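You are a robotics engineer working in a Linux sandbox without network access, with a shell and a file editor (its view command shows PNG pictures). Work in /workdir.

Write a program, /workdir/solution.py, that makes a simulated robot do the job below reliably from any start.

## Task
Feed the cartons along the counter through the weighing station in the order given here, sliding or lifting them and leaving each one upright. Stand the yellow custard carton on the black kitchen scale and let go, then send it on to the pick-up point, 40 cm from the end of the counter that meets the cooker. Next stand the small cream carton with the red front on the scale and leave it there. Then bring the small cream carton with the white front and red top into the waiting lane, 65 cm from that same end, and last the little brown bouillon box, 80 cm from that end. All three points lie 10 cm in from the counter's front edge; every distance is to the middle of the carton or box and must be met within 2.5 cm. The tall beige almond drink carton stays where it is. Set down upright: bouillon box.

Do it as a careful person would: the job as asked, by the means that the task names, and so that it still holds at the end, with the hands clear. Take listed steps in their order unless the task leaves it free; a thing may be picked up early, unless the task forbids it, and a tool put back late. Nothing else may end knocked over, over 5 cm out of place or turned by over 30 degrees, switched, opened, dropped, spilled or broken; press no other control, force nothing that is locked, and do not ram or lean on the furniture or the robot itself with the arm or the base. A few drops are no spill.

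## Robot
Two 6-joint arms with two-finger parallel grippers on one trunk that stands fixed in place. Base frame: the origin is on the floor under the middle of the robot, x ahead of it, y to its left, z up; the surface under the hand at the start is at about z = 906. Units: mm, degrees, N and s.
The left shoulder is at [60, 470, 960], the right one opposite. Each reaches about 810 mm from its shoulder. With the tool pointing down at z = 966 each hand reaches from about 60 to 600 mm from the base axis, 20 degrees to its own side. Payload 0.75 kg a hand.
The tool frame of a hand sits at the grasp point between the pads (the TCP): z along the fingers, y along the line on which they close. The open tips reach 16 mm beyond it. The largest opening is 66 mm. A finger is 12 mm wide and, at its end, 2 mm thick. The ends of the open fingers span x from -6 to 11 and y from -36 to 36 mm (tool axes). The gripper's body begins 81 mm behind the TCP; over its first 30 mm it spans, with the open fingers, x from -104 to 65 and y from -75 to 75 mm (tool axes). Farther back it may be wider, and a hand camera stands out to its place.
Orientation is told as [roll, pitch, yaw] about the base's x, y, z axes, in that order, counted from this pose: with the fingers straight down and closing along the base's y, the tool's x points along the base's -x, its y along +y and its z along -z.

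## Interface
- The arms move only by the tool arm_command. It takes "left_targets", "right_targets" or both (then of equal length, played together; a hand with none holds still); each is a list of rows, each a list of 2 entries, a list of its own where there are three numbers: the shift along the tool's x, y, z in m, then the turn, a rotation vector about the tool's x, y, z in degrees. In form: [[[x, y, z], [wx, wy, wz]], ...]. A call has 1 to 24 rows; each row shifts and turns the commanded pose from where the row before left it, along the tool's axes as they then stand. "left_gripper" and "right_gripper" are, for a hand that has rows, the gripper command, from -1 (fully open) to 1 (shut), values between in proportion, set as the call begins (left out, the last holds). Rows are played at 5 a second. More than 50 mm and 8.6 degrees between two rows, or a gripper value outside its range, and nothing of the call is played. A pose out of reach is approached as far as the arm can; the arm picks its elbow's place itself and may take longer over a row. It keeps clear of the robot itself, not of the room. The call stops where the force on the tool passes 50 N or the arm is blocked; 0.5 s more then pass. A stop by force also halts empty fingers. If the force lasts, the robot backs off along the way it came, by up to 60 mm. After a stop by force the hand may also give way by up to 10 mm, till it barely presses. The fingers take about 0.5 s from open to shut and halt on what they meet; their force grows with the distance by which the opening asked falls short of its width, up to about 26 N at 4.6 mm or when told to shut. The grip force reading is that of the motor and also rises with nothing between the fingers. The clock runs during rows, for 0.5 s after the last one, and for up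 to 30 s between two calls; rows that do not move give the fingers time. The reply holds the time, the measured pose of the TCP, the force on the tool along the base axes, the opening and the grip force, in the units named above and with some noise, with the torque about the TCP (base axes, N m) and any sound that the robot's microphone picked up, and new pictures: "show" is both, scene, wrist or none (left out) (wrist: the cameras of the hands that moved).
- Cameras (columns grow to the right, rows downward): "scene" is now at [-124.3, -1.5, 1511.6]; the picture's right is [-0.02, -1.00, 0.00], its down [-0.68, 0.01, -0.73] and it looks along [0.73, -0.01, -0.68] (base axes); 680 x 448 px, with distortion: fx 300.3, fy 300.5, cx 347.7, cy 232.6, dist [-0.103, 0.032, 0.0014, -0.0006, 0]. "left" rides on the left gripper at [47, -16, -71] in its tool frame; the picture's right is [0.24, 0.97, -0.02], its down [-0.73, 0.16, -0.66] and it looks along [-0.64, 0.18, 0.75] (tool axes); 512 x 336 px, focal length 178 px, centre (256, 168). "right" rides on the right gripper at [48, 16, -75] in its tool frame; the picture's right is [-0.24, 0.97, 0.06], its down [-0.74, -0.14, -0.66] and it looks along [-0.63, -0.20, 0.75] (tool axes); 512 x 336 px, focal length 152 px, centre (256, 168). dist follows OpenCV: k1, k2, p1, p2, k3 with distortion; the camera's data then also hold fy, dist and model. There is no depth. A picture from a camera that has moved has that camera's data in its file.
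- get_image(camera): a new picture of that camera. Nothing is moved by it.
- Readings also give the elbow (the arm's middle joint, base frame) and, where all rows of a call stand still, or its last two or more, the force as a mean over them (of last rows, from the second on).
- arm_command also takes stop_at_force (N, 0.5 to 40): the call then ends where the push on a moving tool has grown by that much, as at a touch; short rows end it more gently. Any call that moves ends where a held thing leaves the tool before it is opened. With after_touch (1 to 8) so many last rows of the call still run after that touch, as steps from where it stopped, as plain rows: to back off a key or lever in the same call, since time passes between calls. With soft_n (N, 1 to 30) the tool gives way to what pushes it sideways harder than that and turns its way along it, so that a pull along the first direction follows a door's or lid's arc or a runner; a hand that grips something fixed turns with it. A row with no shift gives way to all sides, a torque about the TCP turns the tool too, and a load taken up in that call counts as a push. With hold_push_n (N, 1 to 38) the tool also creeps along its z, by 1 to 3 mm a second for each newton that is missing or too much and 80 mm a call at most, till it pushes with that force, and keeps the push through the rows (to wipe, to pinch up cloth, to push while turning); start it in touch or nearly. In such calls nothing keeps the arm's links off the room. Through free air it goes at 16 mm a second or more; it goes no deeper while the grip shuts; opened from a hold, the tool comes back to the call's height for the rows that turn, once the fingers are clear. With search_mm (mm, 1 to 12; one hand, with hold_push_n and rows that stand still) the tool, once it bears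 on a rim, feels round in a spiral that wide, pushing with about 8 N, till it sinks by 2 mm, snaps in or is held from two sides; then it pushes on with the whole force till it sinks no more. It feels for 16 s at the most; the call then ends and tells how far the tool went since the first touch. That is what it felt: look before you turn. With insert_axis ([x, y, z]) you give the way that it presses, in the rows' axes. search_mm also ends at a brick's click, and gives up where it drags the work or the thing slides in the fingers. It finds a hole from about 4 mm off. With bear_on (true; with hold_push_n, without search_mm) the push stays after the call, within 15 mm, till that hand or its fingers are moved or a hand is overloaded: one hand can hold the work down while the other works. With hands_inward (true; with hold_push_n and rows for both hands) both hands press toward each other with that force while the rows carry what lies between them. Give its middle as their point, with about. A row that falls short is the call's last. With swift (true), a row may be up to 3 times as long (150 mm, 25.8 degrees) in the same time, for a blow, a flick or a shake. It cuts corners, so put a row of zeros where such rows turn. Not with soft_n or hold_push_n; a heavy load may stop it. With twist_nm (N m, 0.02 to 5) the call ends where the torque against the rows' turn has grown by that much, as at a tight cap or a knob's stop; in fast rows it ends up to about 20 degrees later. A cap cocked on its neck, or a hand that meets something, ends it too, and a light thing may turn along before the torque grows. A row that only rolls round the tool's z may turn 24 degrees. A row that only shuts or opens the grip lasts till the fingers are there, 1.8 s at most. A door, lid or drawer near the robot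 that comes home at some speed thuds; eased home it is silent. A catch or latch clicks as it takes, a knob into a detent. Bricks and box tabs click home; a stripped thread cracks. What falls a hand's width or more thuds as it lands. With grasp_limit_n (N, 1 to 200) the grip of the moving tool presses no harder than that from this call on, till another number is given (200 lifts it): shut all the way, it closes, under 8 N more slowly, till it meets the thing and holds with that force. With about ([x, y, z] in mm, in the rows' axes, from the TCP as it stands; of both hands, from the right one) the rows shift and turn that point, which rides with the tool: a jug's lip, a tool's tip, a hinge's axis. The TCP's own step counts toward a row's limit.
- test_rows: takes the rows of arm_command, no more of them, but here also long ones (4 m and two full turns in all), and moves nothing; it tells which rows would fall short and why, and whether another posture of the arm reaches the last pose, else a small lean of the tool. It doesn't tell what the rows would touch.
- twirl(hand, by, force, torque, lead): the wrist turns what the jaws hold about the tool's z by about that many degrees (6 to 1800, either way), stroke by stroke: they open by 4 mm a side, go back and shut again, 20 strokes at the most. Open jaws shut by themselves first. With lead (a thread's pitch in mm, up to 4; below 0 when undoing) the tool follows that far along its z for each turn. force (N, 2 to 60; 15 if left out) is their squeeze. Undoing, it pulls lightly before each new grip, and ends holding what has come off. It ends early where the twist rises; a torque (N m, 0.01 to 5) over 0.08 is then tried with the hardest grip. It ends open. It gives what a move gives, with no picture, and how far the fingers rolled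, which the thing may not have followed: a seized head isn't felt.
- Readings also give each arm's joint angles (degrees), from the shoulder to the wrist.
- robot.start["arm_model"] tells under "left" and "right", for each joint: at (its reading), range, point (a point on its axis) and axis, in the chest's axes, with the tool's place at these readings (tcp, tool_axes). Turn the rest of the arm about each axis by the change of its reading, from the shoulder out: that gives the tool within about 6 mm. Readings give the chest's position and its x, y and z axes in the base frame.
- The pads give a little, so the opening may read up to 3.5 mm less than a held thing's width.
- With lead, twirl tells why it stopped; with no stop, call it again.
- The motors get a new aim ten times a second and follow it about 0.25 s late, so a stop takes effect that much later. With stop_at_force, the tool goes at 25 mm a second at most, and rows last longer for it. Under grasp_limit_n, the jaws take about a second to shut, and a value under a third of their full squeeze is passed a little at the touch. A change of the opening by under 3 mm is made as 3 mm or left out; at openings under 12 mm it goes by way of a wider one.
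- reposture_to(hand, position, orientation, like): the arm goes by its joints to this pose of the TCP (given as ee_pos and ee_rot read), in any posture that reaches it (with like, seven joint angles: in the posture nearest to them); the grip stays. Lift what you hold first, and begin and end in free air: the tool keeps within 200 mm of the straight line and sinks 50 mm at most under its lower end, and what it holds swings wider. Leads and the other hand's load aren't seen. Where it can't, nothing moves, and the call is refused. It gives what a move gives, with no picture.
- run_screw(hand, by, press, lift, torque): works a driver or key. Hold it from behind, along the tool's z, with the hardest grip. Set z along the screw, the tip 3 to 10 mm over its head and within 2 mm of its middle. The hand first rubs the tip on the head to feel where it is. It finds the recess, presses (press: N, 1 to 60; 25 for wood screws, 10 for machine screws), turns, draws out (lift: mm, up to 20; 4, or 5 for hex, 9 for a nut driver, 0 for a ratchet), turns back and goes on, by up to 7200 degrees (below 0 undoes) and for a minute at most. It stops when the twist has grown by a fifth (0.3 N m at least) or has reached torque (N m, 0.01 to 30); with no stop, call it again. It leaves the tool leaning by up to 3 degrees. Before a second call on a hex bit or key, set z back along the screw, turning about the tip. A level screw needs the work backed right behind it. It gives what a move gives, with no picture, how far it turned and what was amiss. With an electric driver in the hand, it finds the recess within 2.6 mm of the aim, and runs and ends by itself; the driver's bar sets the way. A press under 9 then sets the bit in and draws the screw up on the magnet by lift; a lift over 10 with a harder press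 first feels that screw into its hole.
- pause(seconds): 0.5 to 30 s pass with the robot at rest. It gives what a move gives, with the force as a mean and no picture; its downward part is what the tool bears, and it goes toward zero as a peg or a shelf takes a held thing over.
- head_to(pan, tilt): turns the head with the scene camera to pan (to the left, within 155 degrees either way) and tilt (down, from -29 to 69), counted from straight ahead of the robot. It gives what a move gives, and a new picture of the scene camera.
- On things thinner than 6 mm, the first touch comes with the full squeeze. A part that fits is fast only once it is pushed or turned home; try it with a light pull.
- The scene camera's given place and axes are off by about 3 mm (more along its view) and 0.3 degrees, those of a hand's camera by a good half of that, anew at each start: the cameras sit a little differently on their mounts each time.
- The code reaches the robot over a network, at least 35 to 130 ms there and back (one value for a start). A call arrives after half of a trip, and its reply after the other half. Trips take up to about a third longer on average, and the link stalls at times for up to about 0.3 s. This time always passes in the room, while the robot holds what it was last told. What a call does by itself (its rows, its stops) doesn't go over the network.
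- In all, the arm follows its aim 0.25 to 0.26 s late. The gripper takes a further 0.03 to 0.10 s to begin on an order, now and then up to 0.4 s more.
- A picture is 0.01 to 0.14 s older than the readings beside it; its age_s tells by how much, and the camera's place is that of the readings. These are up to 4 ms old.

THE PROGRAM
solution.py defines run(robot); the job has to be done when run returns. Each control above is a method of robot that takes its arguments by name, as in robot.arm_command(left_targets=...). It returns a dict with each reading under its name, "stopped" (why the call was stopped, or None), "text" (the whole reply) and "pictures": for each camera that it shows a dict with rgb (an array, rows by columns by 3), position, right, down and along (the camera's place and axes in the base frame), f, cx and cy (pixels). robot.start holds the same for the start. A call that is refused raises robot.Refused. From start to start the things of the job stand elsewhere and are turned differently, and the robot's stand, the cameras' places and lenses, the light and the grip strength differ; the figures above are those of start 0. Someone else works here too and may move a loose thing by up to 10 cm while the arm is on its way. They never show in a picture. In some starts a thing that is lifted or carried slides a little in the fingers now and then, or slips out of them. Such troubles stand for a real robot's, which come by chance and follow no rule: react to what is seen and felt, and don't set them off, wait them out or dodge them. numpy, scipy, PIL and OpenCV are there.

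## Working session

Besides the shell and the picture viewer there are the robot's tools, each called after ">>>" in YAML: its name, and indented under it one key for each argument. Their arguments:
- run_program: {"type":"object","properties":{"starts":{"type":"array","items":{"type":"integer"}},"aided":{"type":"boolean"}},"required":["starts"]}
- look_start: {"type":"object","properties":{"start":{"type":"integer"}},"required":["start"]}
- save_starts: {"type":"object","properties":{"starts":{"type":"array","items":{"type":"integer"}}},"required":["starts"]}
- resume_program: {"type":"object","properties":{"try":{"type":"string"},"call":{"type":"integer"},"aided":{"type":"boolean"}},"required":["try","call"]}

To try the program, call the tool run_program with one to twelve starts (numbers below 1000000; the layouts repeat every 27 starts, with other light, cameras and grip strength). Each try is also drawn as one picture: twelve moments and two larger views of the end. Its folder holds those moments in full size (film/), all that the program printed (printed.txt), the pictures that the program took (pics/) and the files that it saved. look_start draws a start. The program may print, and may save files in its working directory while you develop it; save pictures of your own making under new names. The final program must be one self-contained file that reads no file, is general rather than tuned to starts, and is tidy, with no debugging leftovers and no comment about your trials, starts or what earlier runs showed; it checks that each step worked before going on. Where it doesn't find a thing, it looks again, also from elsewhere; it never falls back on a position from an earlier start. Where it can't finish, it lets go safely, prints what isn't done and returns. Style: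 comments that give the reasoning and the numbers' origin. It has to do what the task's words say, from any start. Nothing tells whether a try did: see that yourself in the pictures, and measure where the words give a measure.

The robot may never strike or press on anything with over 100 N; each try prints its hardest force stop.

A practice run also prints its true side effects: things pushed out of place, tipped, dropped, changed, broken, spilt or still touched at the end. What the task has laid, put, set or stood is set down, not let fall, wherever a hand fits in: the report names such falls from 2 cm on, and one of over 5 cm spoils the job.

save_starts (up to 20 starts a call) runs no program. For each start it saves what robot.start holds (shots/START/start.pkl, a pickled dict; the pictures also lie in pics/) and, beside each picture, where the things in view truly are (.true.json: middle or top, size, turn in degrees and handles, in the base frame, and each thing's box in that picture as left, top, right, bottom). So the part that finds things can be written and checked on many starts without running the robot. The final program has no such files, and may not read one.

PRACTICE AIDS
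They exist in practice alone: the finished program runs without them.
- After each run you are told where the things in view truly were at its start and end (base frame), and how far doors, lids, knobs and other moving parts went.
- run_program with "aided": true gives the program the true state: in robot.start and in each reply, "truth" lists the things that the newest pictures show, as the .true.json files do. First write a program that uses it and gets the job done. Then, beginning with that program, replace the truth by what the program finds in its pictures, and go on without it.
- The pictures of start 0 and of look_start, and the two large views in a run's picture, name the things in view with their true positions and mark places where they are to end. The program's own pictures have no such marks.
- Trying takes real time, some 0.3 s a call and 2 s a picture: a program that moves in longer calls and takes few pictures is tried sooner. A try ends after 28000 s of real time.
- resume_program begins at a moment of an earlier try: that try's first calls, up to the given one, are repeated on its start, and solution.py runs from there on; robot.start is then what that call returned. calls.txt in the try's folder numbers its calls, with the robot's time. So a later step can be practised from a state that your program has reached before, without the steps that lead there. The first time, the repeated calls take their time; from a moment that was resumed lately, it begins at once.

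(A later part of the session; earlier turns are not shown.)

```bash
cd /workdir && sed -n 1,520p solution.py
```

```text
"""Feeds the cartons along the counter through the weighing station.

The arms are soft and their readings are some degrees off, which makes centimetres at the fingers. So the program
first calibrates cameras and arm on the counter's speckled granite, which both the head and the hands can see. It
finds the counter's front edge and end, and finds each thing by comparing a painted model of it with the pictures.

Each step is then a loop: plan a move, look again from close by, grip, carry low, set down, let go, and look where
the thing stands. The loop ends only when the thing is seen at its goal, so a missed grip, a slip or a thing that
someone has moved all lead to a new move from what is seen.

Units are mm, degrees and N, in the robot's base frame.
"""

import itertools
from contextlib import suppress

import cv2
import numpy as np
from scipy.optimize import least_squares, minimize
from scipy.spatial.transform import Rotation

UP = np.array([0.0, 0.0, 1.0])
FINGERS_DOWN = np.diag([-1.0, 1.0, -1.0])   # the tool's axes at roll = pitch = yaw = 0


class Trouble(Exception):
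    """A step did not work; the text says why."""


class Stop(Trouble):
    """The robot ended a move early: at a force, or as a held thing left the hand."""


def turn(vector):
    """The rotation matrix of a rotation vector in radians."""
    return cv2.Rodrigues(np.asarray(vector, float))[0]


def turn_between(a, b):
    """The rotation vector, in base axes, that takes the axes a to the axes b."""
    return Rotation.from_matrix(b @ a.T).as_rotvec()


def heading(degrees):
    """The level unit vector in that direction."""
    angle = np.radians(degrees)
    return np.stack([np.cos(angle), np.sin(angle), np.zeros_like(angle)], -1)


def bearing(vector):
    """The direction of a vector, seen from above."""
    return np.degrees(np.arctan2(vector[..., 1], vector[..., 0]))


def wrap(degrees):
    return (degrees + 180) % 360 - 180


def ramp(values, low, high):
    """0 at low and 1 at high, with a straight slope between them."""
    return np.clip((values - low) / (high - low), 0, 1)


def block(xs, ys, zs):
    """The points of a grid."""
    return np.array([[x, y, z] for x in xs for y in ys for z in zs], float)


def tool_axes(pose):
    """A pose is [x, y, z, azimuth, tilt]: the fingers close level, and point along the azimuth,
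    raised by the tilt from straight down. The hand's camera is then on the near, lower side."""
    ahead, tilt = heading(pose[..., 3]), np.radians(pose[..., 4:])
    return np.stack([-np.cos(tilt) * ahead - np.sin(tilt) * UP, heading(pose[..., 3] + 90),
                     np.sin(tilt) * ahead - np.cos(tilt) * UP], -1)


# ---------------------------------------------------------------- cameras

class Camera:
    """A picture and the place from which it was taken; the columns of axes are right, down, along."""

    def __init__(self, picture, position=None, axes=None):
        self.picture = picture
        self.position = np.array(picture["position"], float) if position is None else position
        if axes is None:
            axes = Rotation.from_matrix(np.array([picture[k] for k in ("right", "down", "along")]).T).as_matrix()
        self.axes = axes
        self.focal = np.array([picture["f"], picture.get("fy", picture["f"])])
        self.middle = np.array([picture["cx"], picture["cy"]])
        self.lens = np.array(picture.get("dist", np.zeros(5)), float)
        self.size = picture["rgb"].shape[1::-1]

    def nudged(self, error):
        """The same camera, shifted (mm) and turned (degrees) along its own axes."""
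        return Camera(self.picture, self.position + self.axes @ error[:3], self.axes @ turn(np.radians(error[3:])))

    def project(self, points):
        """Pixels of points; those behind the camera land far outside the picture."""
        local = (points - self.position) @ self.axes
        flat = np.clip(local[..., :2] / np.maximum(local[..., 2:], 1e-3), -50, 50)
        if self.lens.any():
            k1, k2, p1, p2, k3 = self.lens
            x, y = flat[..., 0], flat[..., 1]
            r2 = np.minimum(x * x + y * y, 3.0)   # the lens polynomial only holds inside the picture
            gain = 1 + r2 * (k1 + r2 * (k2 + r2 * k3))
            flat = np.stack([x * gain + 2 * p1 * x * y + p2 * (r2 + 2 * x * x),
                             y * gain + 2 * p2 * x * y + p1 * (r2 + 2 * y * y)], -1)
        return np.where(local[..., 2:] > 1, flat * self.focal + self.middle, -1e4)

    def onto_level(self, pixels, z):
        """Where the pixels' rays meet the level plane at height z."""
        flat = (np.asarray(pixels, float) - self.middle) / self.focal
        if self.lens.any():
            flat = cv2.undistortPointsIter(flat.reshape(-1, 1, 2), np.eye(3), self.lens, None, None,
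                                           (cv2.TERM_CRITERIA_COUNT, 12, 0)).reshape(flat.shape)
        rays = np.concatenate([flat, np.ones_like(flat[..., :1])], -1) @ self.axes.T
        return self.position + rays * (z - self.position[2]) / rays[..., 2:]

    def sample(self, image, points):
        """An image of this camera, read at a 2-D array of points; zero outside the picture."""
        pixels = self.project(points).astype(np.float32)
        return cv2.remap(image, pixels[..., 0], pixels[..., 1], cv2.INTER_LINEAR)


# ---------------------------------------------------------------- arms

class Arm:
    """One arm. Its true joint angles are the readings plus offsets, which the cameras find."""

    JOINTS = [0, 1, 3, 4, 5, 6]   # the model's third entry is a joint that this arm doesn't have

    def __init__(self, robot, side):
        self.robot, self.side = robot, side
        self.outward = 1 if side == "left" else -1   # the sense of a swing away from the other arm
        model = robot.start["arm_model"][side]
        chest = np.array(robot.start["chest position"])
        self.at = np.array(model["at"])[self.JOINTS]
        self.points = np.array(model["point"])[self.JOINTS] + chest
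        self.hinges = np.array(model["axis"])[self.JOINTS]
        self.hinges /= np.linalg.norm(self.hinges, axis=1, keepdims=True)
        self.tcp = np.array(model["tcp"]) + chest
        self.axes = Rotation.from_matrix(np.array(model["tool_axes"]).T).as_matrix()
        self.shoulder = self.points[1]
        self.upper, self.fore, self.hand = (np.linalg.norm(a - b) for a, b in (
            (self.points[1], self.points[2]), (self.points[2], self.points[4]), (self.points[4], self.tcp)))
        self.offsets = np.zeros(6)
        self.mount_error = np.zeros(6)
        self.load = 0.0              # the weight in the hand, N
        self.sense = np.zeros(6)     # which way each joint moved last
        self.read(robot.start)
        self.aim = self.q.copy()
        self.sag = -self.lead(self.q)   # how far the joints hang behind their aims, beyond what `lead` expects
        tcp, axes = self.forward(self.q)[:2]
        camera = Camera(robot.start["pictures"][side])
        self.mount = axes.T @ (camera.position - tcp), axes.T @ camera.axes

    def forward(self, q):
        """The TCP, the tool's axes, and each joint's place and axis at the joint angles q."""
        rotation, shift = np.eye(3), np.zeros(3)
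        places, hinges = np.empty((6, 3)), np.empty((6, 3))
        for j, angle in enumerate(np.radians(q - self.at)):
            places[j], hinges[j] = rotation @ self.points[j] + shift, rotation @ self.hinges[j]
            rotation = rotation @ turn(self.hinges[j] * angle)
            shift = places[j] - rotation @ self.points[j]
        return rotation @ self.tcp + shift, rotation @ self.axes, places, hinges

    def inverse(self, tcp, axes, q):
        """The joint angles near q that give this pose (damped Newton steps)."""
        for _ in range(20):
            now, now_axes, places, hinges = self.forward(q)
            miss = np.r_[tcp - now, self.hand * turn_between(now_axes, axes)]
            if np.abs(miss).max() < 0.03:   # well under the 0.1 mm to which poses are read
                break
            jacobian = np.hstack([np.cross(hinges, now - places), self.hand * hinges]).T
            q = q + np.degrees(np.linalg.solve(jacobian.T @ jacobian + 50 * np.eye(6), jacobian.T @ miss))
        return q

    def read(self, reply):
        # The tool's pose is told more finely than the joint angles, so the angles are taken from it.
        axes = Rotation.from_euler("xyz", reply[self.side + "_ee_rot"], degrees=True).as_matrix() @ FINGERS_DOWN
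        self.q = self.inverse(np.array(reply[self.side + "_ee_pos"]), axes,
                              np.array(reply[self.side + "_joint angles"])[self.JOINTS])
        self.gap = reply[self.side + "_finger_gap"]

    def pose(self):
        """Where the hand truly is, as far as the calibration knows."""
        tcp, axes = self.forward(self.q + self.offsets)[:2]
        azimuth = bearing(axes[:, 1]) - 90
        return np.r_[tcp, wrap(azimuth), np.degrees(np.arctan2(axes[:, 2] @ heading(azimuth), -axes[2, 2]))]

    def camera(self, picture, q):
        """The hand's camera as it truly stood when the joints read q."""
        tcp, axes = self.forward(q + self.offsets)[:2]
        return Camera(picture, tcp + axes @ self.mount[0], axes @ self.mount[1]).nudged(self.mount_error)

    def reach(self, point):
        """The level distance of a point from the shoulder."""
        return np.linalg.norm((point[:3] - self.shoulder)[:2])

    def nearer(self, point, by):
        """The point, moved level towards the shoulder."""
        return np.r_[point[:3] - by * heading(bearing(point[:3] - self.shoulder)), point[3:]]

    def strain(self, poses):
        """How awkward each pose is for the arm, elbow up: 0 is easy, infinite is out of the question."""
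        hand = tool_axes(poses)[..., 2]
        out = poses[..., :3] - self.hand * hand - self.shoulder   # from the shoulder to the wrist
        span, level = np.linalg.norm(out, axis=-1), np.linalg.norm(out[..., :2], axis=-1)
        slope = np.arctan2(out[..., 2], level) - np.arccos(   # of the forearm, by the law of cosines
            np.clip((self.fore ** 2 + span ** 2 - self.upper ** 2) / (2 * self.fore * span), -1, 1))
        outward = (hand * heading(bearing(out))).sum(-1)
        bend = np.degrees(np.arccos(np.clip(outward * np.cos(slope) + hand[..., 2] * np.sin(slope), -1, 1)))
        downward = outward * np.sin(slope) - hand[..., 2] * np.cos(slope)
        twist = np.abs(wrap(poses[..., 3] - bearing(out)))
        slack = self.upper + self.fore - span
        # The arm keeps off its singular postures (stretched, folded, wrist over the shoulder, wrist straight) and
        # off the wrist's limits in the arm model (126 degrees of bend, 175 of roll). It never bends far upward.
        fine = (slack > 14) & (span > 200) & (level > 110) & (bend > 13) & (bend < 120) & (twist < 150)
        # Over the last 75 mm of the stretch, the joints' friction reads as an ever larger force on the tool.
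        cost = (np.maximum(75 - slack, 0) / 20) ** 2 + (np.maximum(26 - bend, 0) / 14) ** 2 + (twist / 110) ** 2
        return np.where(fine & (downward > -0.3 * np.sin(np.radians(bend))), cost, np.inf)

    def lead(self, q):
        """How far each aim has to be ahead of its joint, in degrees. The soft joints hang down under the arm and
        its load, and stick by a friction that grows with both. The figures are this make of arm's lag of reading
        behind aim, joint by joint: in degrees, degrees per m of lever, and degrees per N m of load. They need
        only be roughly right, as `send` measures the rest after every call."""
        tcp, _, places, hinges = self.forward(q)
        lever = np.cross(tcp - places, hinges)[:, 2] / 1000
        hang = lever * (np.array([0, 2.4, 0, 0, 0, 0]) + self.load * np.array([0, 0.2, 0.08, 0.5, 0.5, 0]))
        friction = np.array([0.1, 0.35, 0.32, 0.15, 0.22, 0.15]) + np.abs(lever) * (
            np.array([0, 1.0, 0, 0, 0, 0]) + self.load * np.array([0, 0.025, 0.08, 0, 0, 0]))
        return self.sense * friction - hang

    def send(self, aims, **options):
        """Plays joint aims as rows, and learns from the readings how far the joints hang behind."""
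        tcp, axes = self.forward(self.aim)[:2]
        rows = []
        for aim in aims:
            next_tcp, next_axes = self.forward(aim)[:2]
            rows.append([(axes.T @ (next_tcp - tcp) / 1000).tolist(),
                         np.degrees(axes.T @ turn_between(axes, next_axes)).tolist()])
            tcp, axes = next_tcp, next_axes
        reply = self.robot.arm_command(**{self.side + "_targets": rows}, **options)
        self.read(reply)
        if reply["stopped"] or "out of reach" in reply["text"]:
            self.aim = self.q.copy()   # either sets the commanded pose to the one that was reached
            raise Stop(reply["stopped"] or "a pose was out of reach")
        self.aim = aims[-1]
        # The limit keeps the aim from winding up against something that the hand touches.
        self.sag = np.clip(self.aim - self.q - self.lead(self.q), -2.5, 2.5)
        return reply

    def follow(self, poses):
        """Moves through the true poses, one a row; 20 go into a call, which leaves room for rows that are split."""
        for part in np.array_split(poses, 1 + (len(poses) - 1) // 20):
            q, aims = self.q + self.offsets, [self.aim]
            for pose in part:
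                step = self.inverse(pose[:3], tool_axes(pose), q) - q
                q = q + step
                self.sense = np.clip(self.sense + step / 0.15, -1, 1)   # a tiny step doesn't flip the whole friction
                aim = q - self.offsets + self.sag + self.lead(q)
                # With a full carton 65 cm out, the shoulder can rise by 2 degrees a row; more is done in two rows.
                if -step[1] * self.load * self.reach(pose) > 2 * 6.5 * 650:
                    aims += self.steps(aims[-1], (aims[-1] + aim) / 2)
                aims += self.steps(aims[-1], aim)
            for k in range(1, len(aims), 23):   # a call has 24 rows; the last lets the arm catch up
                self.send(aims[k:k + 23] + aims[k:k + 23][-1:])

    def steps(self, a, b):
        """The aims that lead from a to b within the limits of a row, 50 mm and 8.6 degrees."""
        for count in itertools.count(1):
            aims = np.linspace(a, b, count + 1)
            poses = [self.forward(aim) for aim in aims]
            if all(np.linalg.norm(p[0] - n[0]) < 49 and np.linalg.norm(turn_between(p[1], n[1])) < np.radians(8.4)
                   for p, n in zip(poses, poses[1:])):
                return list(aims[1:])

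    def line(self, goal, step=15.0):
        """Goes straight to a pose, with `step` mm a row at the most, starting and ending gently."""
        start = self.pose()
        change = np.r_[goal[:3] - start[:3], wrap(goal[3] - start[3]), goal[4] - start[4]]
        # The ease peaks at 1.5 times the mean speed, and a degree swings the wrist's housing by about 5 mm.
        count = int(1.5 * max(np.linalg.norm(change[:3]), 5 * np.abs(change[3:]).max()) / step) + 1
        share = np.arange(1, count + 1) / count
        self.follow(start + np.outer(share ** 2 * (3 - 2 * share), change))

    def eased(self, pose):
        """With a load, the pose is moved up to 5 mm in or out so that the shoulder need not turn: it sticks most."""
        if not self.load:
            return pose
        q = self.q + self.offsets
        turns = [self.inverse(self.nearer(pose, by)[:3], tool_axes(pose), q)[1] - q[1] for by in (5, -5)]
        return self.nearer(pose, np.interp(0, turns, (5, -5)))

    def settle(self, goal, beside, height, tries=4):
        """Corrects what friction leaves, until the hand is within so many mm of the goal; tells whether it is."""
        for left in range(tries, -1, -1):
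            miss = (self.pose() - self.eased(goal))[:3]
            there = np.hypot(*miss[:2]) <= beside and abs(miss[2]) <= height
            if there or not left:
                return there
            self.follow([self.eased(goal)])

    def arc(self, start, goal):
        """Poses from start to goal that swing the wrist round the shoulder instead of across it."""
        ends = []
        for pose in (start, goal):
            out = pose[:3] - self.hand * tool_axes(pose)[:, 2] - self.shoulder
            ends.append(np.array([np.hypot(*out[:2]), bearing(out), pose[2], wrap(pose[3] - bearing(out)), pose[4]]))
        change = np.abs(ends[1] - ends[0])
        length = max(change[0], change[2]) + np.radians(change[1]) * (max(ends[0][0], ends[1][0]) + 100)
        count = int(max(length / 40, (change[1] + change[3]) / 7, change[4] / 6)) + 1   # a fifth under a row's limits
        return np.array([self.polar(*step) for step in np.linspace(*ends, count + 1)[1:]])

    def polar(self, radius, swing, z, twist=0.0, tilt=0.0):
        """The pose with the wrist at that radius and bearing from the shoulder, and the TCP at that height."""
        tcp = self.shoulder + radius * heading(swing) + self.hand * np.sin(np.radians(tilt)) * heading(swing + twist)
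        return np.array([tcp[0], tcp[1], z, swing + twist, tilt])

    def grip(self, value, force=200):
        """Opens or shuts the fingers on the spot; the ground bears whatever stands between them."""
        self.load = 0.0
        aims = self.steps(self.aim, self.q + self.sag + self.lead(self.q))
        # Under a force limit the jaws take about a second, so six rows stand still.
        self.send(aims + aims[-1:] * 6, **{self.side + "_gripper": value}, grasp_limit_n=force)

    def holds(self):
        """Whether the opening is that of a cap (27 mm) or the box (24 mm); the pads give by up to 3.5 mm."""
        return 19 < self.gap < 30

    def solids(self):
        """Convex pieces that enclose the arm, for masking it out of pictures; the radii are those of its links."""
        tcp, axes, places, _ = self.forward(self.q + self.offsets)
        cube = block(*[(-1, 1)] * 3)
        links = [np.vstack([a + cube * radius, b + cube * radius]) for a, b, radius in (
            (places[0], places[1], 60), (places[1], places[2], 55), (places[2], places[4], 38),
            (places[4], places[5], 32))]
        return links + [tcp + piece @ axes.T for piece in self.gripper()]

    def gripper(self):
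        """The two tapering fingers, their rail, the body behind it and the camera, as convex pieces in the tool's
        frame: the measures in the robot's description, with a few mm to spare."""
        half = self.gap / 2
        fingers = [np.vstack([block((-7, 8), (s * half, s * (half + 3)), (17,)),
                              block((-27, 30), (s * half, s * (half + 26)), (-42, -81))]) for s in (-1, 1)]
        return fingers + [block((-32, 32), (-78, 78), (-75, -112)), block((-106, 0), (-25, 25), (-75, -135)),
                          self.mount[0] + block(*[(-12, 12)] * 3)]


def outline(camera, solids):
    """A mask of the pixels that the convex solids cover; parts behind the camera are cut off."""
    mask = np.zeros(camera.size[::-1], np.uint8)
    for solid in solids:
        pairs = solid[:, None, None] + (solid[None] - solid[:, None])[:, :, None] * np.linspace(0, 1, 8)[:, None]
        points = pairs.reshape(-1, 3)
        points = points[(points - camera.position) @ camera.axes[:, 2] > 3]
        if len(points):
            cv2.fillConvexPoly(mask, cv2.convexHull(camera.project(points).round().astype(np.int32)), 1)
    return mask


# ---------------------------------------------------------------- the granite as a calibration target

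GRAIN = 2.0    # mm a cell of the counter's top view, about one pixel of the scene camera
PATCH = 10     # half the side of a compared patch, in cells: 42 mm hold enough speckles to be told apart


def top_view(camera, image, corner, shape, z):
    """An image laid onto the level z, cell [i, j] at corner + GRAIN * (i, j)."""
    i, j = (np.mgrid[:2 * shape[0], :2 * shape[1]] - 0.5) * GRAIN / 2
    fine = camera.sample(image, np.stack([corner[0] + i, corner[1] + j, np.full(i.shape, z)], -1))
    return cv2.resize(fine, shape[::-1], interpolation=cv2.INTER_AREA)


def log_grey(camera):
    """Brightness on a scale where light and shade only add a constant; the 15 tames the grain in the dark."""
    return np.log(cv2.cvtColor(camera.picture["rgb"], cv2.COLOR_RGB2GRAY).astype(np.float32) + 15)


def speckle(camera, corner, shape, z, blur):
    """The granite's pattern, free of the light on it: whatever is coarser than 6 cells is taken off."""
    view = top_view(camera, log_grey(camera), corner, shape, z)
    return cv2.GaussianBlur(view, (0, 0), blur) - cv2.GaussianBlur(view, (0, 0), 6)


def match_granite(scene, scene_clear, hand, hand_clear, z, reach):
    """Pixels of a scene and a hand picture that show the same spots of the counter, or None.
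    Patches are sought up to `reach` cells away, then nearer, each time from a better camera."""
    shape = (400, 400)   # 80 cm square, round a point a little ahead of the hand
    corner = hand.position[:2] + 120 * heading(bearing(hand.axes[:, 2]))[:2] - GRAIN * shape[0] / 2
    wanted = speckle(scene, corner, shape, z, 0.5)
    usable = top_view(scene, scene_clear, corner, shape, z) > 0.99
    error = np.zeros(6)
    for seek in (reach, 8, 4):
        camera = hand.nudged(error)
        seen = speckle(camera, corner, shape, z, 1.2)
        clear = (top_view(camera, hand_clear, corner, shape, z) > 0.99) & usable
        clear = cv2.erode(clear.astype(np.uint8), np.ones((2 * PATCH + 1,) * 2))
        wide = PATCH + seek
        spots, pixels = [], []
        for i, j in wide + 8 * np.argwhere(clear[wide:-wide:8, wide:-wide:8]):
            spot = np.r_[corner + GRAIN * np.array([i, j]), z]
            if np.linalg.norm(spot - camera.position) > 450:   # farther off the hand's pixels are too coarse
                continue
            fit = cv2.matchTemplate(wanted[i - wide:i + wide + 1, j - wide:j + wide + 1],
                                    seen[i - PATCH:i + PATCH + 1, j - PATCH:j + PATCH + 1], cv2.TM_CCOEFF_NORMED)
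            _, best, _, (b, a) = cv2.minMaxLoc(fit)
            # A clear peak inside the searched square counts; a parabola places it between the cells.
            if best > 0.55 and 0 < a < 2 * seek and 0 < b < 2 * seek:
                peak = [k - seek + (low - high) / (2 * (low + high - 2 * best) - 1e-9) for k, low, high in (
                    (a, fit[a - 1, b], fit[a + 1, b]), (b, fit[a, b - 1], fit[a, b + 1]))]
                spots.append(spot + GRAIN * np.r_[peak, 0])
                pixels.append(camera.project(spot))
        if len(spots) < 15:   # too few to fix the camera's six unknowns and outvote wrong matches
            return None
        spots, pixels = np.array(spots), np.array(pixels)
        for tolerance in (8, 3, 1):   # pixels; wrong matches lose their weight step by step
            error = least_squares(lambda e: np.r_[(hand.nudged(e).project(spots) - pixels).ravel(), e[:3] / 10],
                                  error, loss="cauchy", f_scale=tolerance).x
    # Chance matches don't agree on one camera to within a pixel. Every view gives 40 spots, so all weigh the same.
    good = np.flatnonzero(np.linalg.norm(hand.nudged(error).project(spots) - pixels, axis=1) < 1.0)
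    if len(good) < max(40, 0.6 * len(spots)):
        return None
    good = good[np.linspace(0, len(good) - 1, 40).astype(int)]
    return scene.project(spots[good]), pixels[good]


class Calibration:
    """Finds the counter's height, the scene camera's error and the arms' errors together, from spots of
    granite that both the scene camera and a hand's camera have seen."""

    LEVEL = 910.0   # only a first guess: the surface is given as 91 cm high, give or take one
    # The errors to be expected, in mm and degrees, from the robot's description.
    SCENE_SPREAD = np.array([3, 3, 6, 0.3, 0.3, 0.3, 8])                   # camera's shift and turn, counter's height
    ARM_SPREAD = np.array([0.7, 1, 1, 3, 3, 3, 2, 2, 4, 0.2, 0.2, 0.2])    # six joints, camera's shift and turn

    def __init__(self):
        self.scene_error, self.level = np.zeros(6), self.LEVEL
        self.views = []

    def scene_camera(self, picture):
        return Camera(picture).nudged(self.scene_error)

    def add(self, arm, picture, scene_picture, scene_clear):
        """Takes in a hand's picture; tells whether the granite was recognised in it."""
        hand = arm.camera(picture, arm.q)
        hand_clear = 1 - outline(hand, arm.solids()[-5:-1]).astype(np.float32)
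        # The 6 degrees by which a hand may be off shift its view by up to 30 cells; after two views it is far less.
        known = sum(view[0] is arm for view in self.views) >= 2
        pairs = match_granite(self.scene_camera(scene_picture), scene_clear, hand, hand_clear, self.level,
                              10 if known else 30)
        if pairs is not None:
            self.views.append((arm, picture, arm.q.copy(), scene_picture, *pairs))
        return pairs is not None

    def fit(self, arm, with_scene):
        """Least squares over the arm's views; the scene's part is kept once things have been located by it."""
        views = [view[1:] for view in self.views if view[0] is arm]

        def misses(x):
            arm.offsets, arm.mount_error = x[:6], x[6:12]
            if with_scene:
                self.scene_error, self.level = x[12:18], self.LEVEL + x[18]
            # The spots of one view share its errors, so each counts as if it were 2 pixels unsure.
            parts = [(arm.camera(picture, q).project(self.scene_camera(scene).onto_level(spots, self.level))
                      - pixels).ravel() / 2 for picture, q, scene, spots, pixels in views]
            return np.concatenate(parts + [x / spread])

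        spread = np.r_[self.ARM_SPREAD, self.SCENE_SPREAD][:19 if with_scene else 12]
        start = np.r_[arm.offsets, arm.mount_error, self.scene_error, self.level - self.LEVEL][:len(spread)]
        return misses(least_squares(misses, start, x_scale=spread, max_nfev=8).x)


# ---------------------------------------------------------------- what the things look like

OWN, WHITE = (1, 0), (0, 1)   # a colour is told as its shares of the thing's own colour and of white


def panel(half, low, high):
    """A rectangle in the middle of a face."""
    return [(-half, low), (half, low), (half, high), (-half, high)]


class Kind:
    """A box with its print. Faces are lists of (colour, polygon), in mm across and up; opposite faces are alike.
    Rounds are upright cylinders, (colour, radius, low, high). After a turn by `period` the thing looks the same."""

    def __init__(self, name, hue, size, front=(), side=(), top=(), rounds=(), period=180, weight=0.0):
        self.name, self.hue, self.period, self.weight = name, hue, period, weight
        self.capped = rounds is CAP
        self.half = np.array(size[:2]) / 2
        self.height = CAP_TOP if self.capped else size[2]
        self.corners = block((-self.half[0], self.half[0]), (-self.half[1], self.half[1]), (0, self.height))
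        patches = [(UP, colour, [(a, b, size[2]) for a, b in polygon]) for colour, polygon in top]
        for colour, radius, low, high in rounds:
            ring = [radius * heading(angle) for angle in range(0, 360, 30)]
            patches += [(a + b, colour, [a + low * UP, b + low * UP, b + high * UP, a + high * UP])
                        for a, b in zip(ring, ring[1:] + ring[:1])]
            patches.append((UP, colour, [point + high * UP for point in ring]))
        for k, face in enumerate((side, front, side, front)):
            normal, across = heading(90 * k), heading(90 * k + 90)
            patches += [(normal, colour, [self.half[k % 2] * normal + a * across + b * UP for a, b in polygon])
                        for colour, polygon in face]
        self.points = np.vstack([polygon for _, _, polygon in patches])
        self.normals = np.array([normal for normal, _, _ in patches])
        self.ends = np.cumsum([0] + [len(polygon) for _, _, polygon in patches])
        self.planes = (self.normals * self.points[self.ends[:-1]]).sum(1)
        self.colours = [(255.0 * own, 255.0 * white, 255.0) for _, (own, white), _ in patches]

    def solid(self, place):
        """The corners of the thing at a place, which is [x, y, z of the foot, yaw]."""
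        return place[:3] + self.corners @ turn(UP * np.radians(place[3])).T

    def paint(self, place, camera, corner, zoom, shape):
        """The thing as the camera would see it in a window: own colour, white and cover, from 0 to 1."""
        axes = turn(UP * np.radians(place[3]))
        # OpenCV takes the corners in sixteenths of a pixel.
        pixels = ((camera.project(place[:3] + self.points @ axes.T) - corner) * zoom * 16).round().astype(np.int32)
        canvas = np.zeros((shape[1], shape[0], 3), np.uint8)
```

```bash
cd /workdir && sed -n 520,930p solution.py
```

```text
        canvas = np.zeros((shape[1], shape[0], 3), np.uint8)
        for k in np.flatnonzero(self.normals @ ((camera.position - place[:3]) @ axes) > self.planes):
            cv2.fillPoly(canvas, [pixels[self.ends[k]:self.ends[k + 1]]], self.colours[k], cv2.LINE_AA, 4)
        return canvas.astype(np.float32) / 255


# Sizes (width, depth, height) and the larger fields of the print are measured on the products. The weights are
# those of the full packs. Sizes may differ by some percent, so the last look before a grip also fits the height.
CAP_FOOT, CAP_TOP = 125.5, 136.5
CAP = [((0, 0.6), 16, 122.5, CAP_FOOT), (OWN, 13, CAP_FOOT, CAP_TOP)]   # the spout's flange and the screw cap
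EAR = (OWN, [(-26, 121), (26, 121), (0, 95)])                           # the top's corner, folded down the side
BARCODE = ((0, 0.4), panel(16, 6, 26))
CUSTARD = Kind("custard carton", "yellow", (70, 47, 122),
               [(OWN, panel(35, 1, 122)), ((0.1, 0.9), panel(29, 91, 114)), ((0.5, 0), panel(29, 66, 77)),
                ((0, 0.5), [(-12, 16), (12, 16), (29, 34), (-29, 34)]),
                (WHITE, [(-12, 30), (12, 30), (29, 40), (22, 51), (0, 55), (-22, 51), (-29, 40)])],
               [(OWN, panel(23.5, 1, 122)), (WHITE, panel(19.5, 3, 107)), (OWN, [(-23, 122), (23, 122), (0, 96)]),
                BARCODE],
               [(OWN, panel(36, -23.5, 23.5))], rounds=CAP, weight=6.5)
RED_CREAM = Kind("red-fronted cream carton", "red", (52, 52, 121),
                 [(OWN, panel(26, 0, 121)), ((0.5, 0.3), panel(21, 100, 107)), ((0.5, 0.3), panel(14, 73, 88)),
                  (WHITE, [(-26, 25), (-12, 30), (8, 49), (26, 57), (26, 63), (8, 59), (-26, 46)])],
                 [(OWN, panel(26, 0, 121)), (WHITE, panel(22.5, 3, 108)), EAR, BARCODE],
                 [(OWN, panel(27, -26, 26))], rounds=CAP, weight=3.2)
WHITE_CREAM = Kind("white-fronted cream carton", "red", (52, 52, 121),
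                   [(OWN, panel(26, 0, 121)), (WHITE, panel(26, 42, 119)), ((0.25, 0.65), panel(18, 69, 109))],
                   [(WHITE, panel(26, 0, 121)), EAR, BARCODE],
                   [(OWN, panel(27, -26, 26))], rounds=CAP, weight=3.2)
BOUILLON = Kind("bouillon box", "brown", (86, 22, 71),
                [(OWN, panel(43, 3, 71)), ((0.3, 0.2), panel(18, 8, 32)), ((0.6, 0), panel(12, 36, 66))],
                [(OWN, panel(11, 3, 71)), (WHITE, panel(10, 3, 65))],
                [(OWN, panel(43, -11, 11)), ((0.3, 0.4), panel(15, -5, 8))], weight=0.8)
SCALE = Kind("scale", "black", (170, 220, 18), [(OWN, panel(80, 8, 18))], [(OWN, panel(105, 8, 18))],
             [(OWN, panel(83, -107, 107)), ((0, 0.7), panel(32, -100, -70)), ((0.3, 0.1), panel(23, 83, 98))],
             period=360)
ALMOND = Kind("almond drink carton", "beige", (88, 60, 194),
              [(WHITE, panel(44, 0, 194)), ((0.9, 0.5), panel(44, 0, 88)),
               ((0.2, 0.9), [(-18, 34), (40, 34), (40, 88), (-18, 88)]),
               ((0.3, 0), [(0, 45), (22, 45), (37, 65), (22, 80), (0, 80), (-15, 65)])],
              [(WHITE, panel(30, 0, 194)), ((0.9, 0.6), [(-30, 194), (30, 194), (0, 164)]), BARCODE],
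              [((0.9, 0.6), panel(44, -30, 30))])
BLENDER = Kind("blender", "red", (180, 180, 380), period=20,
               rounds=[(OWN, 86, 12, 70), (OWN, 79, 70, 110), (OWN, 67, 110, 150), ((0, 0), 50, 150, 178)])


class Look:
    """A picture as shares of plain colours. The granite's mean colour in that camera sets the white balance."""

    def __init__(self, camera, hidden, granite):
        self.camera, self.hidden = camera, hidden
        rgb = camera.picture["rgb"].astype(np.float32)
        grey = granite.mean()
        r, g, b = cv2.split(rgb * np.float32(grey / granite))
        # Redness and yellowness are ratios, so shade doesn't change them. Each ramp runs from the granite's value,
        # or from that of the nearest other print, to the value of the print itself: brown is a weak red with some
        # yellow, beige is bright and nearly grey, and black has none of the granite's bright speckles.
        red, yellow = (r - np.maximum(g, b)) / (r + 20), (g - b) / (g + 20)
        self.shares = {
            "red": ramp(red, 0.12, 0.5) * ramp((g - b) / (r + 20), 0.3, 0.15),
            "yellow": ramp(yellow, 0.04, 0.2) * ramp(red, 0.2, 0.1) * ramp(g, 0.6 * grey, grey),
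            "brown": ramp(red + yellow, 0.05, 0.22) * ramp(red, 0.02, 0.08) * ramp(red, 0.45, 0.3),
            "beige": ramp(red + yellow, -0.12, 0) * ramp(red + yellow, 0.4, 0.25) * ramp(g, grey + 15, grey + 55),
            "black": ramp(cv2.dilate(cv2.GaussianBlur(rgb.max(2), (0, 0), 0.7), np.ones((3, 3))), grey, 0.6 * grey),
            "white": ramp(rgb.min(2), grey + 15, min(grey + 100, 245))}


class Window:
    """The part of a look round a thing, scaled so that the thing is `pixels` long, for comparing it with paintings.
    What the arms or nearer things hide is left out of the comparison."""

    def __init__(self, look, kind, place, others, pixels, margin):
        self.camera, self.kind = look.camera, kind
        distance = np.linalg.norm(place[:3] + kind.height / 2 * UP - self.camera.position)
        self.grain = max(kind.height, 2 * kind.half.max()) / pixels
        self.zoom = distance / self.camera.focal[0] / self.grain
        self.spread = 2 * (pixels // 8) + 1   # borders count up to an eighth of the thing to either side
        spots = self.camera.project(kind.solid(place))
        self.corner = np.maximum(spots.min(0) - margin / self.zoom, 0)
        far = np.minimum(spots.max(0) + margin / self.zoom, np.array(self.camera.size) - 1)
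        self.shape = tuple(((far - self.corner) * self.zoom).astype(int))
        self.usable = min(self.shape) > margin + 4 and spots.min() > -5000   # in the picture, not behind the camera
        if self.usable:
            nearer = [solid for solid in others if np.linalg.norm(solid.mean(0) - self.camera.position) < distance]
            clear = self.cut(1 - (look.hidden | outline(self.camera, nearer)).astype(np.float32))
            self.clear = np.float32(clear > 0.99)[..., None]
            self.seen = self.cut(np.dstack([look.shares[kind.hue], look.shares["white"]])) * self.clear
            self.evening = self.clear / (self.smooth(self.clear) + 1e-3)   # so that what is hidden makes no border

    def cut(self, image):
        if self.zoom < 0.8:   # shrinking without a blur would alias the granite's speckles
            image = cv2.GaussianBlur(image, (0, 0), 0.4 / self.zoom)
        matrix = np.c_[np.eye(2), -self.corner] * self.zoom
        return cv2.warpAffine(image.astype(np.float32), matrix, self.shape, flags=cv2.INTER_LINEAR)

    def paint(self, place):
        return self.kind.paint(place, self.camera, self.corner, self.zoom, self.shape)

    def smooth(self, image):
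        return cv2.blur(image, (self.spread, self.spread)).reshape(image.shape)

    def compare(self, place):
        """How much of the painting's contrast the picture has, and how much there is. The contrast is the painting
        less its blurred self: it weighs the borders between colours, whatever lies behind the thing."""
        painting = self.paint(place)[..., :2] * self.clear
        contrast = (painting - self.smooth(painting) * self.evening).ravel()
        return np.array([contrast @ self.seen.ravel(), contrast @ painting.ravel()])


def in_view(look, kind, place, others):
    """Whether the look should show a good third of the thing; a whole painting has a contrast of 1100 to 2000."""
    window = Window(look, kind, place, others, 100, 22)
    # No coarser than 3.5 mm a pixel, and no flatter than 30 degrees: from there on the scale's top is a mirror.
    ray = look.camera.position - place[:3]
    near = np.linalg.norm(ray) < min(3.5 * look.camera.focal[0], 2 * ray[2])
    return near and window.usable and window.compare(place)[1] > 650


def windows_on(looks, kind, place, others, pixels=100):
    """The looks' windows on a thing, with a margin for the blur and for the fit to move in."""
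    windows = [Window(look, kind, place, others, pixels, 0.22 * pixels) for look in looks]
    return [window for window in windows if window.usable]


def agreement(windows, place):
    """How strongly the windows show the thing at this place, and what share of its contrast they have."""
    found, wanted = sum((window.compare(place) for window in windows), np.array([0.0, 1.0]))
    return found / np.sqrt(wanted), found / wanted


def candidates(look, kind, seeds, spacing, count):
    """Rough places of a thing: its painting at each seed, in each yaw, is slid over the picture nearby."""
    pixels = 36   # about what a carton spans in the scene camera
    reach = int(0.7 * spacing * pixels / max(kind.height, 2 * kind.half.max()))   # half the diagonal between seeds
    found = []
    for seed in seeds:
        window = Window(look, kind, np.r_[seed, 45], [], pixels, 7 + reach)
        if not window.usable or window.seen[..., 0].max() < 0.5:
            continue
        seen = cv2.copyMakeBorder(window.seen, *[reach] * 4, cv2.BORDER_CONSTANT)
        middle = seed + kind.height / 2 * UP
        for yaw in np.arange(0, kind.period, 20):
            painting = window.paint(np.r_[seed, yaw])[..., :2]
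            contrast = painting - window.smooth(painting)
            fits = cv2.matchTemplate(seen, contrast, cv2.TM_CCORR) / np.sqrt((contrast * painting).sum() + 1)
            _, best, _, spot = cv2.minMaxLoc(fits)
            shifted = look.camera.project(middle) + (np.array(spot) - reach) / window.zoom
            there = look.camera.onto_level(shifted, middle[2])
            if np.linalg.norm(there - middle) < 1.5 * spacing:
                found.append((best, np.r_[there[:2], seed[2], yaw]))
    places = []   # those within 25 mm and 35 degrees of a better one would be refined to the same place
    for _, place in sorted(found, key=lambda entry: -entry[0]):
        if all(np.linalg.norm((place - other)[:2]) > 25 or abs(wrap(2 * (place - other)[3])) > 70 for other in places):
            places.append(place)
    return places[:count]


def refine(looks, kind, place, others=(), free_height=False):
    """The place that fits all looks best, the strength of that fit, and the share of contrast that was found."""
    free = [0, 1, 2, 3] if free_height else [0, 1, 3]
    for pixels, step in ((50, 10.0), (100, 3.0)):   # coarse, then fine
        windows = windows_on(looks, kind, place, others, pixels)
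        moves = step * np.diag([1, 1, 0.5, 55 / kind.half.max()])[free]   # each shifts an edge by about the step
        simplex = np.vstack([np.zeros(len(free)), np.eye(len(free))])
        best = minimize(lambda amounts: -agreement(windows, place + amounts @ moves)[0], simplex[0],
                        method="Nelder-Mead", options=dict(initial_simplex=simplex, xatol=0.1, fatol=0.05, maxfev=120))
        place = place + best.x @ moves
    return place, *agreement(windows, place)


class Counter:
    """The counter's frame: u runs from the cooker's end along the front edge, v in from that edge."""

    LENGTH, DEPTH = 1070, 600   # the worktop's size; it only bounds the search, which runs 6 cm past the far end
    SLAB = 30.0   # the worktop's thickness; its lower edge is the one that stands out against the white doors

    def __init__(self, corner, yaw):
        self.corner, self.yaw = corner, yaw

    def point(self, u, v):
        return self.corner + np.multiply.outer(u, heading(self.yaw)) + np.multiply.outer(v, heading(self.yaw + 90))

    def measure(self, point):
        """The u and v of a point."""
        return np.array([(point[:3] - self.corner) @ heading(self.yaw + turned) for turned in (0, 90)])


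def find_counter(camera, hidden, level):
    """The counter's frame from a scene picture, or None if its front edge or its end can't be made out."""
    grey = log_grey(camera)
    grain = np.abs(cv2.GaussianBlur(grey, (0, 0), 0.8) - cv2.GaussianBlur(grey, (0, 0), 2.5))
    speckled = ramp(cv2.medianBlur(grain, 5), 0.015, 0.04)   # from the camera's own grain to that of the granite
    stone = np.median(grey[(cv2.blur(speckled, (25, 25)) > 0.75) & (hidden == 0)])
    image = np.dstack([speckled, ramp(cv2.GaussianBlur(grey, (0, 0), 0.8), stone + 0.1, stone + 0.35), grey,
                       np.ones_like(grey)]) * (1 - hidden[..., None])

    def strip(frame, us, vs):
        """How speckled, bright, light and visible the picture is on a grid in that frame."""
        return cv2.split(camera.sample(image, frame.point(*np.meshgrid(us, vs, indexing="ij"))))

    # The front edge, roughly: the longest straight border between smooth bright doors and speckled stone,
    # 20 to 90 cm away and up to 70 degrees askew. A vote is a centimetre of such a border.
    below = np.r_[camera.position[:2], level - Counter.SLAB]
    vs, lines = np.arange(200, 900, 4.0), []
    for yaw in np.arange(-160, -20, 1.0):
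        stony, bright = strip(Counter(below, yaw), np.arange(-900, 900, 10.0), vs)[:2]
        doors = cv2.blur(bright * (1 - stony), (3, 1))
        votes = (doors[:, :-12] * cv2.blur(stony * (1 - 0.7 * bright), (9, 1))[:, 8:-4]).sum(0)
        lines.append((votes.max(), yaw, vs[votes.argmax() + 3]))
    votes, yaw, v = max(lines)
    if votes < 12:
        return None
    front = Counter(Counter(below, yaw).point(0, v), yaw)

    # Finely: a line through the steepest falls of brightness near it, one every 15 mm.
    us, vs = np.arange(-900, 900, 3.0), np.arange(-30, 31, 1.0)
    _, bright, shade, seen = (part.reshape(-1, 5, len(vs)).mean(1) for part in strip(front, us, vs))
    fall = np.exp(shade[:, :-6]) - np.exp(shade[:, 6:])
    good = (seen.min(1) > 0.99) & (bright[:, 10:22].mean(1) > 0.6) & (bright[:, 42:].mean(1) < 0.4)
    if good.sum() < 12:
        return None
    us, edges = us[2::5][good], vs[3 + fall.argmax(1)][good]
    line = np.zeros(2)
    for tolerance in (6, 2):
        line = least_squares(lambda x: x[0] + x[1] * us / 500 - edges, line, loss="cauchy", f_scale=tolerance).x
    front = Counter(front.point(0, line[0]) + Counter.SLAB * UP, yaw + np.degrees(line[1] / 500))

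    # The end, roughly: the cut that leaves the most dark on its left and the most stone between it and the middle
    # of the doors. A shiny pot on the cooker is outweighed by the black hob between it and the counter.
    us = np.arange(np.median(us) - Counter.LENGTH, np.median(us), 1.0)
    _, _, shade, seen = strip(front, us, np.arange(15, 200, 3.0))
    light = ramp(shade.sum(1) / (seen.sum(1) + 1e-6), stone - 0.45, stone - 0.05)
    cut = np.clip(np.cumsum(light - 0.5).argmin(), 80, len(us) - 80)

    # Finely: the steepest step near it. It has to be in plain view, with 6 cm of cooker and of stone beside it.
    def step(k, width):
        return light[k:k + width].mean() - light[k - width:k].mean()

    end = max(range(cut - 20, cut + 21), key=lambda k: step(k, 25) + step(k, 5))
    if step(end, 60) < 0.4 or seen[end - 60:end + 60].mean(1).min() < 0.4:
        return None
    return Counter(front.point(us[end] - 3, 0), front.yaw)   # the last 3 mm are rounded off and look dark


# ---------------------------------------------------------------- planning

FAR, NEAR = 1.0, 0.36   # the two stops on the way in from which the hand looks; 0 is the grip itself


def approach(kind, foot, azimuth, tilt, away=0.0):
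    """The hand's pose for gripping a thing that stands at foot, or on the way there. Cartons are taken by the
    cap, which is round and narrow whichever way they are turned, and hang upright from it. The finger's lowest
    corner (16 mm beyond the TCP, 8 mm off its axis) goes to the cap's foot, or half way down the box. The way in
    starts 12 cm off, from where the hand's camera has the thing in view and the fingers are clear of its top."""
    sin, cos = np.sin(np.radians(tilt)), np.cos(np.radians(tilt))
    depth, back, up, lean = (CAP_FOOT - 1.5, 100, 60, 12) if kind.capped else (kind.height / 2, 30, 115, 0)
    tcp = foot[:3] - (4 * sin + back * away) * heading(azimuth) + (depth + 16 * cos + 8 * sin + up * away) * UP
    return np.r_[tcp, azimuth, tilt - lean * away]


def foot_under(kind, pose):
    """Where the foot of a thing is that the hand holds in this pose."""
    return pose[:3] - approach(kind, np.zeros(3), pose[3], pose[4])[:3]


def hand_points(arm, gap):
    """Points on fingers, rail, body, wrist and camera, in the tool's frame, from the robot's description."""
    fingers = [block(xs, (-gap / 2 - thick, gap / 2 + thick), (z,))
               for xs, thick, z in (((-3, 8), 2, 16), ((-15, 19), 12, -13), ((-27, 30), 26, -42))]
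    return np.vstack(fingers + [block((-32, 32), np.linspace(-78, 78, 7), (-75, -112)),
                                block((-106, -70, 65), (-30, 0, 30), (-81, -112)),
                                block((-45, 45), (-40, 40), (-150, -200)), arm.mount[0] + block(*[(-13, 13)] * 3)])


def distance_beside(points, place, half, radius=0.0):
    """The level distance of points from a rectangle whose corners are rounded by radius; below 0 inside."""
    beyond = np.abs((points - place[:3]) @ turn(UP * np.radians(place[3]))[:, :2]) - half + radius
    return np.linalg.norm(np.maximum(beyond, 0), axis=-1) + np.minimum(beyond.max(-1), 0) - radius


def on_scale(scale, right, back):
    """A point on the top of the scale that has this place, counted from its middle."""
    return scale[:3] + right * heading(scale[3]) + back * heading(scale[3] + 90) + SCALE.height * UP


class Move:
    """One grip, carry and release; the carry goes by way of `via`, with the thing's foot `lift` over the ground."""

    def __init__(self, arm, kind, goal, tilt, azimuths, via, lift):
        self.arm, self.kind, self.goal, self.tilt = arm, kind, goal, tilt
        self.azimuths, self.via, self.lift = azimuths, via, lift

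    def pose(self, place, away):
        """The pose on the way to the grip. The hand lines up with the box as it was seen last."""
        lined_up = 0 if self.kind.capped else wrap(2 * (place[3] - self.azimuths[0])) / 2
        return approach(self.kind, place, self.azimuths[0] + lined_up, self.tilt, away)


class Planner:
    """Chooses moves that are easy for the arm and keep the hand and its load off the other things.
    All costs are weighed against the length of the carry: 250 mm of it cost 1."""

    LOW = 14.0     # a load is carried low, clearing the ground by little more than the centimetre that the arm may sag
    HIGH = 160.0   # only where there is no way round does it go over the caps of the other cartons

    def __init__(self, counter, places):
        self.counter, self.places = counter, places
        self.lifting_reach = 675.0   # five sixths of the arm's reach, see `slid`

    def ground(self, points, margin=0.0):
        """The height of what lies under the points: the counter or the scale, widened by a margin and a slope."""
        beside = distance_beside(points, self.places[SCALE], SCALE.half) if SCALE in self.places else np.inf
        return self.counter.corner[2] + SCALE.height * ramp(beside, 1.5 * margin + 1e-6, margin)

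    def crowding(self, points, but=None):
        """A cost that rises as the points (last but one axis) come near any thing; 1 at 12 mm, 9 at a touch."""
        room = np.full(points.shape[:-2], np.inf)
        for kind, place in self.places.items():
            if kind is but or kind is SCALE:
                continue
            if kind is BLENDER:   # round; its dial and, higher up, its handle may stand out to any side
                parts = [(100, 100, 0, 150), (75, 75, 150, 380), (120, 120, 215, 345)]
            elif kind.capped:
                parts = [(kind.half + 2, 0, 0, CAP_FOOT - 2), (14, 14, 0, CAP_TOP)]
            else:   # the almond drink has a spout that its painting leaves out
                parts = [(kind.half + 2, 0, 0, kind.height + (15 if kind is ALMOND else 0))]
            for half, radius, low, high in parts:
                above = np.abs(points[..., 2] - place[2] - (low + high) / 2) - (high - low) / 2
                room = np.minimum(room, np.maximum(distance_beside(points, place, half, radius), above).min(-1))
        return (np.maximum(18 - room, 0) / 6) ** 2

    def cost(self, arm, poses, gap=66, but=None):
        """The cost of the worst of these poses (last but one axis)."""
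        points = poses[..., None, :3] + hand_points(arm, gap) @ np.swapaxes(tool_axes(poses), -1, -2)
        return arm.strain(poses).max(-1) + self.crowding(points, but).max(-1)

    def slid(self, arm, start):
        """Where a thing is lifted. A full carton is close to the payload, and far out the shoulder may be too weak
        to raise it, so the thing is first slid straight towards the shoulder."""
        return arm.nearer(start, max(arm.reach(start) - self.lifting_reach, 0))

    def route(self, move, start):
        """The carried thing's foot and the hand's azimuth along a carry, every 15 mm or so."""
        corners = np.array([start[:3], move.via, move.goal])
        marks = np.r_[0, np.cumsum(np.linalg.norm(np.diff(corners[:, :2], axis=0), axis=1) + 1e-6)]
        swing = wrap(move.azimuths[1] - move.azimuths[0])
        share = np.linspace(0, 1, int(max(marks[-1] / 15, abs(swing) / 4)) + 3)
        feet = np.stack([np.interp(share * marks[-1], marks, corners[:, k]) for k in range(3)], -1)
        # The thing is up at the scale's height one step before any of its corners gets there.
        feet[:, 2] = self.ground(feet, np.linalg.norm(move.kind.half) + 15) + move.lift
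        return feet, move.azimuths[0] + swing * share

    def hazard(self, kind, feet):
        """1 where the thing hangs half over the scale's edge or over its tare button, 0 over flat ground.
        The button is 24 mm wide and lies right of the display."""
        scale, radius = self.places[SCALE], np.linalg.norm(kind.half)
        beside = distance_beside(feet, scale, SCALE.half)
        from_button = np.linalg.norm((feet - on_scale(scale, 55, -86))[:, :2], axis=1) - 12
        return ramp(beside, -10, 5) * ramp(beside, radius, radius - 15) + ramp(from_button, radius + 8, radius - 7)

    def legs(self, kind, poses):
        """Cuts a carry into calls of about 8 rows, so that the sag is measured every 12 cm. The arm halts after
        each call, so a cut over the scale's edge is put before it; the edge is then crossed at a fresh height."""
        flat = np.flatnonzero(self.hazard(kind, poses[:, :3]) < 0.1) + 1
        even = np.linspace(0, len(poses), 2 + (len(poses) - 1) // 8)[1:-1]
        return np.split(poses, sorted({flat[flat <= cut].max(initial=0) for cut in even} - {0}))

    def carry_cost(self, move, start):
        """What the carry costs the hand and the load. Hazardous stretches count five times."""
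        slid = self.slid(move.arm, start)
        feet, azimuths = self.route(move, slid)
        feet, azimuths = np.vstack([np.linspace(start[:3], slid[:3], 3), feet]), np.r_[[azimuths[0]] * 3, azimuths]
        grip = approach(move.kind, np.zeros(3), 0, move.tilt)
        poses = np.c_[feet + grip[0] * heading(azimuths) + grip[2] * UP, azimuths, np.full(len(feet), move.tilt)]
        rim = block(*[np.linspace(-half, half, 4) for half in move.kind.half], (2,))
        yaws = start[3] + azimuths - azimuths[0]
        load = feet[:, None] + rim[:, :1] * heading(yaws)[:, None] + rim[:, 1:2] * heading(yaws + 90)[:, None] + 2 * UP
        crowding = self.crowding(load, move.kind)
        # A neighbour that stands close at the start is no fault of the route, unless the route goes nearer still.
        crowding = np.where(crowding > min(crowding[0] + 0.3, 8), crowding, 0).max()
        length = np.linalg.norm(np.diff(feet[:, :2], axis=0), axis=1).sum()
        length *= 1 + 4 * self.hazard(move.kind, feet[3:]).mean()
        return (self.cost(move.arm, poses, 27, move.kind) + crowding + length / 250 + (move.lift - self.LOW) / 25
                + abs(azimuths[-1] - azimuths[0]) / 150)

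    def single(self, arm, kind, start, goal, limit):
        """The cheapest move of one arm and its cost, if that is under the limit."""
        best, ends = (limit, None), []
        # First the ways to hold the hand at both ends. Tilted by about 40 degrees, the pads lie along the cap and
        # the camera sees the carton's face; more tilt gives more reach. The low box is best taken from above.
        for tilt in (35, 42, 50, 55, 60, 65, 70, 25) if kind.capped else (10, 0, 20, 35, 50):
            options = []
            for foot in (start, goal):
                azimuths = bearing(foot[:3] - arm.shoulder) + np.arange(-75, 76, 7.5)
                if not kind.capped:   # the box is taken across its thickness, and may be turned a little
                    azimuths = start[3] + np.add.outer([0, 180], [0] if foot is start else [0, -25, 25]).ravel()
                costs = self.cost(arm, np.array([[approach(kind, foot, azimuth, tilt, away)
                                                  for away in (0, 0.15, NEAR, 0.65, FAR)] for azimuth in azimuths]),
                                  but=kind)
                options.append([(costs[k], azimuths[k]) for k in np.argsort(costs)[:7:2 if kind.capped else 1]])
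            awkward = ((tilt - 40) / 30) ** 2 if kind.capped else tilt / 100
            ends += [((a[0] + b[0]) / 2 + awkward, tilt, (a[1], b[1])) for a in options[0] for b in options[1]
                     if abs(wrap(b[1] - a[1])) < 100]
        # Then, for the best of them, the straight route and detours of one or two cartons' widths over the counter.
        middle = (start[:3] + goal) / 2
        vias = [middle] + [point + reach * heading(self.counter.yaw + angle) for point, reach in (
            (start[:3], 70), (start[:3], 140), (middle, 90)) for angle in range(0, 360, 45)]
        vias = [via for via in vias if 50 < self.counter.measure(via)[1] < 520]
        for base, tilt, azimuths in sorted(ends)[:25]:
            for via, lift in [(via, self.LOW) for via in vias] + [(middle, self.HIGH)]:
                if base + (np.linalg.norm(via - start[:3]) + np.linalg.norm(goal - via)) / 250 < best[0] - 0.4:
                    move = Move(arm, kind, goal, tilt, azimuths, via, lift)
```

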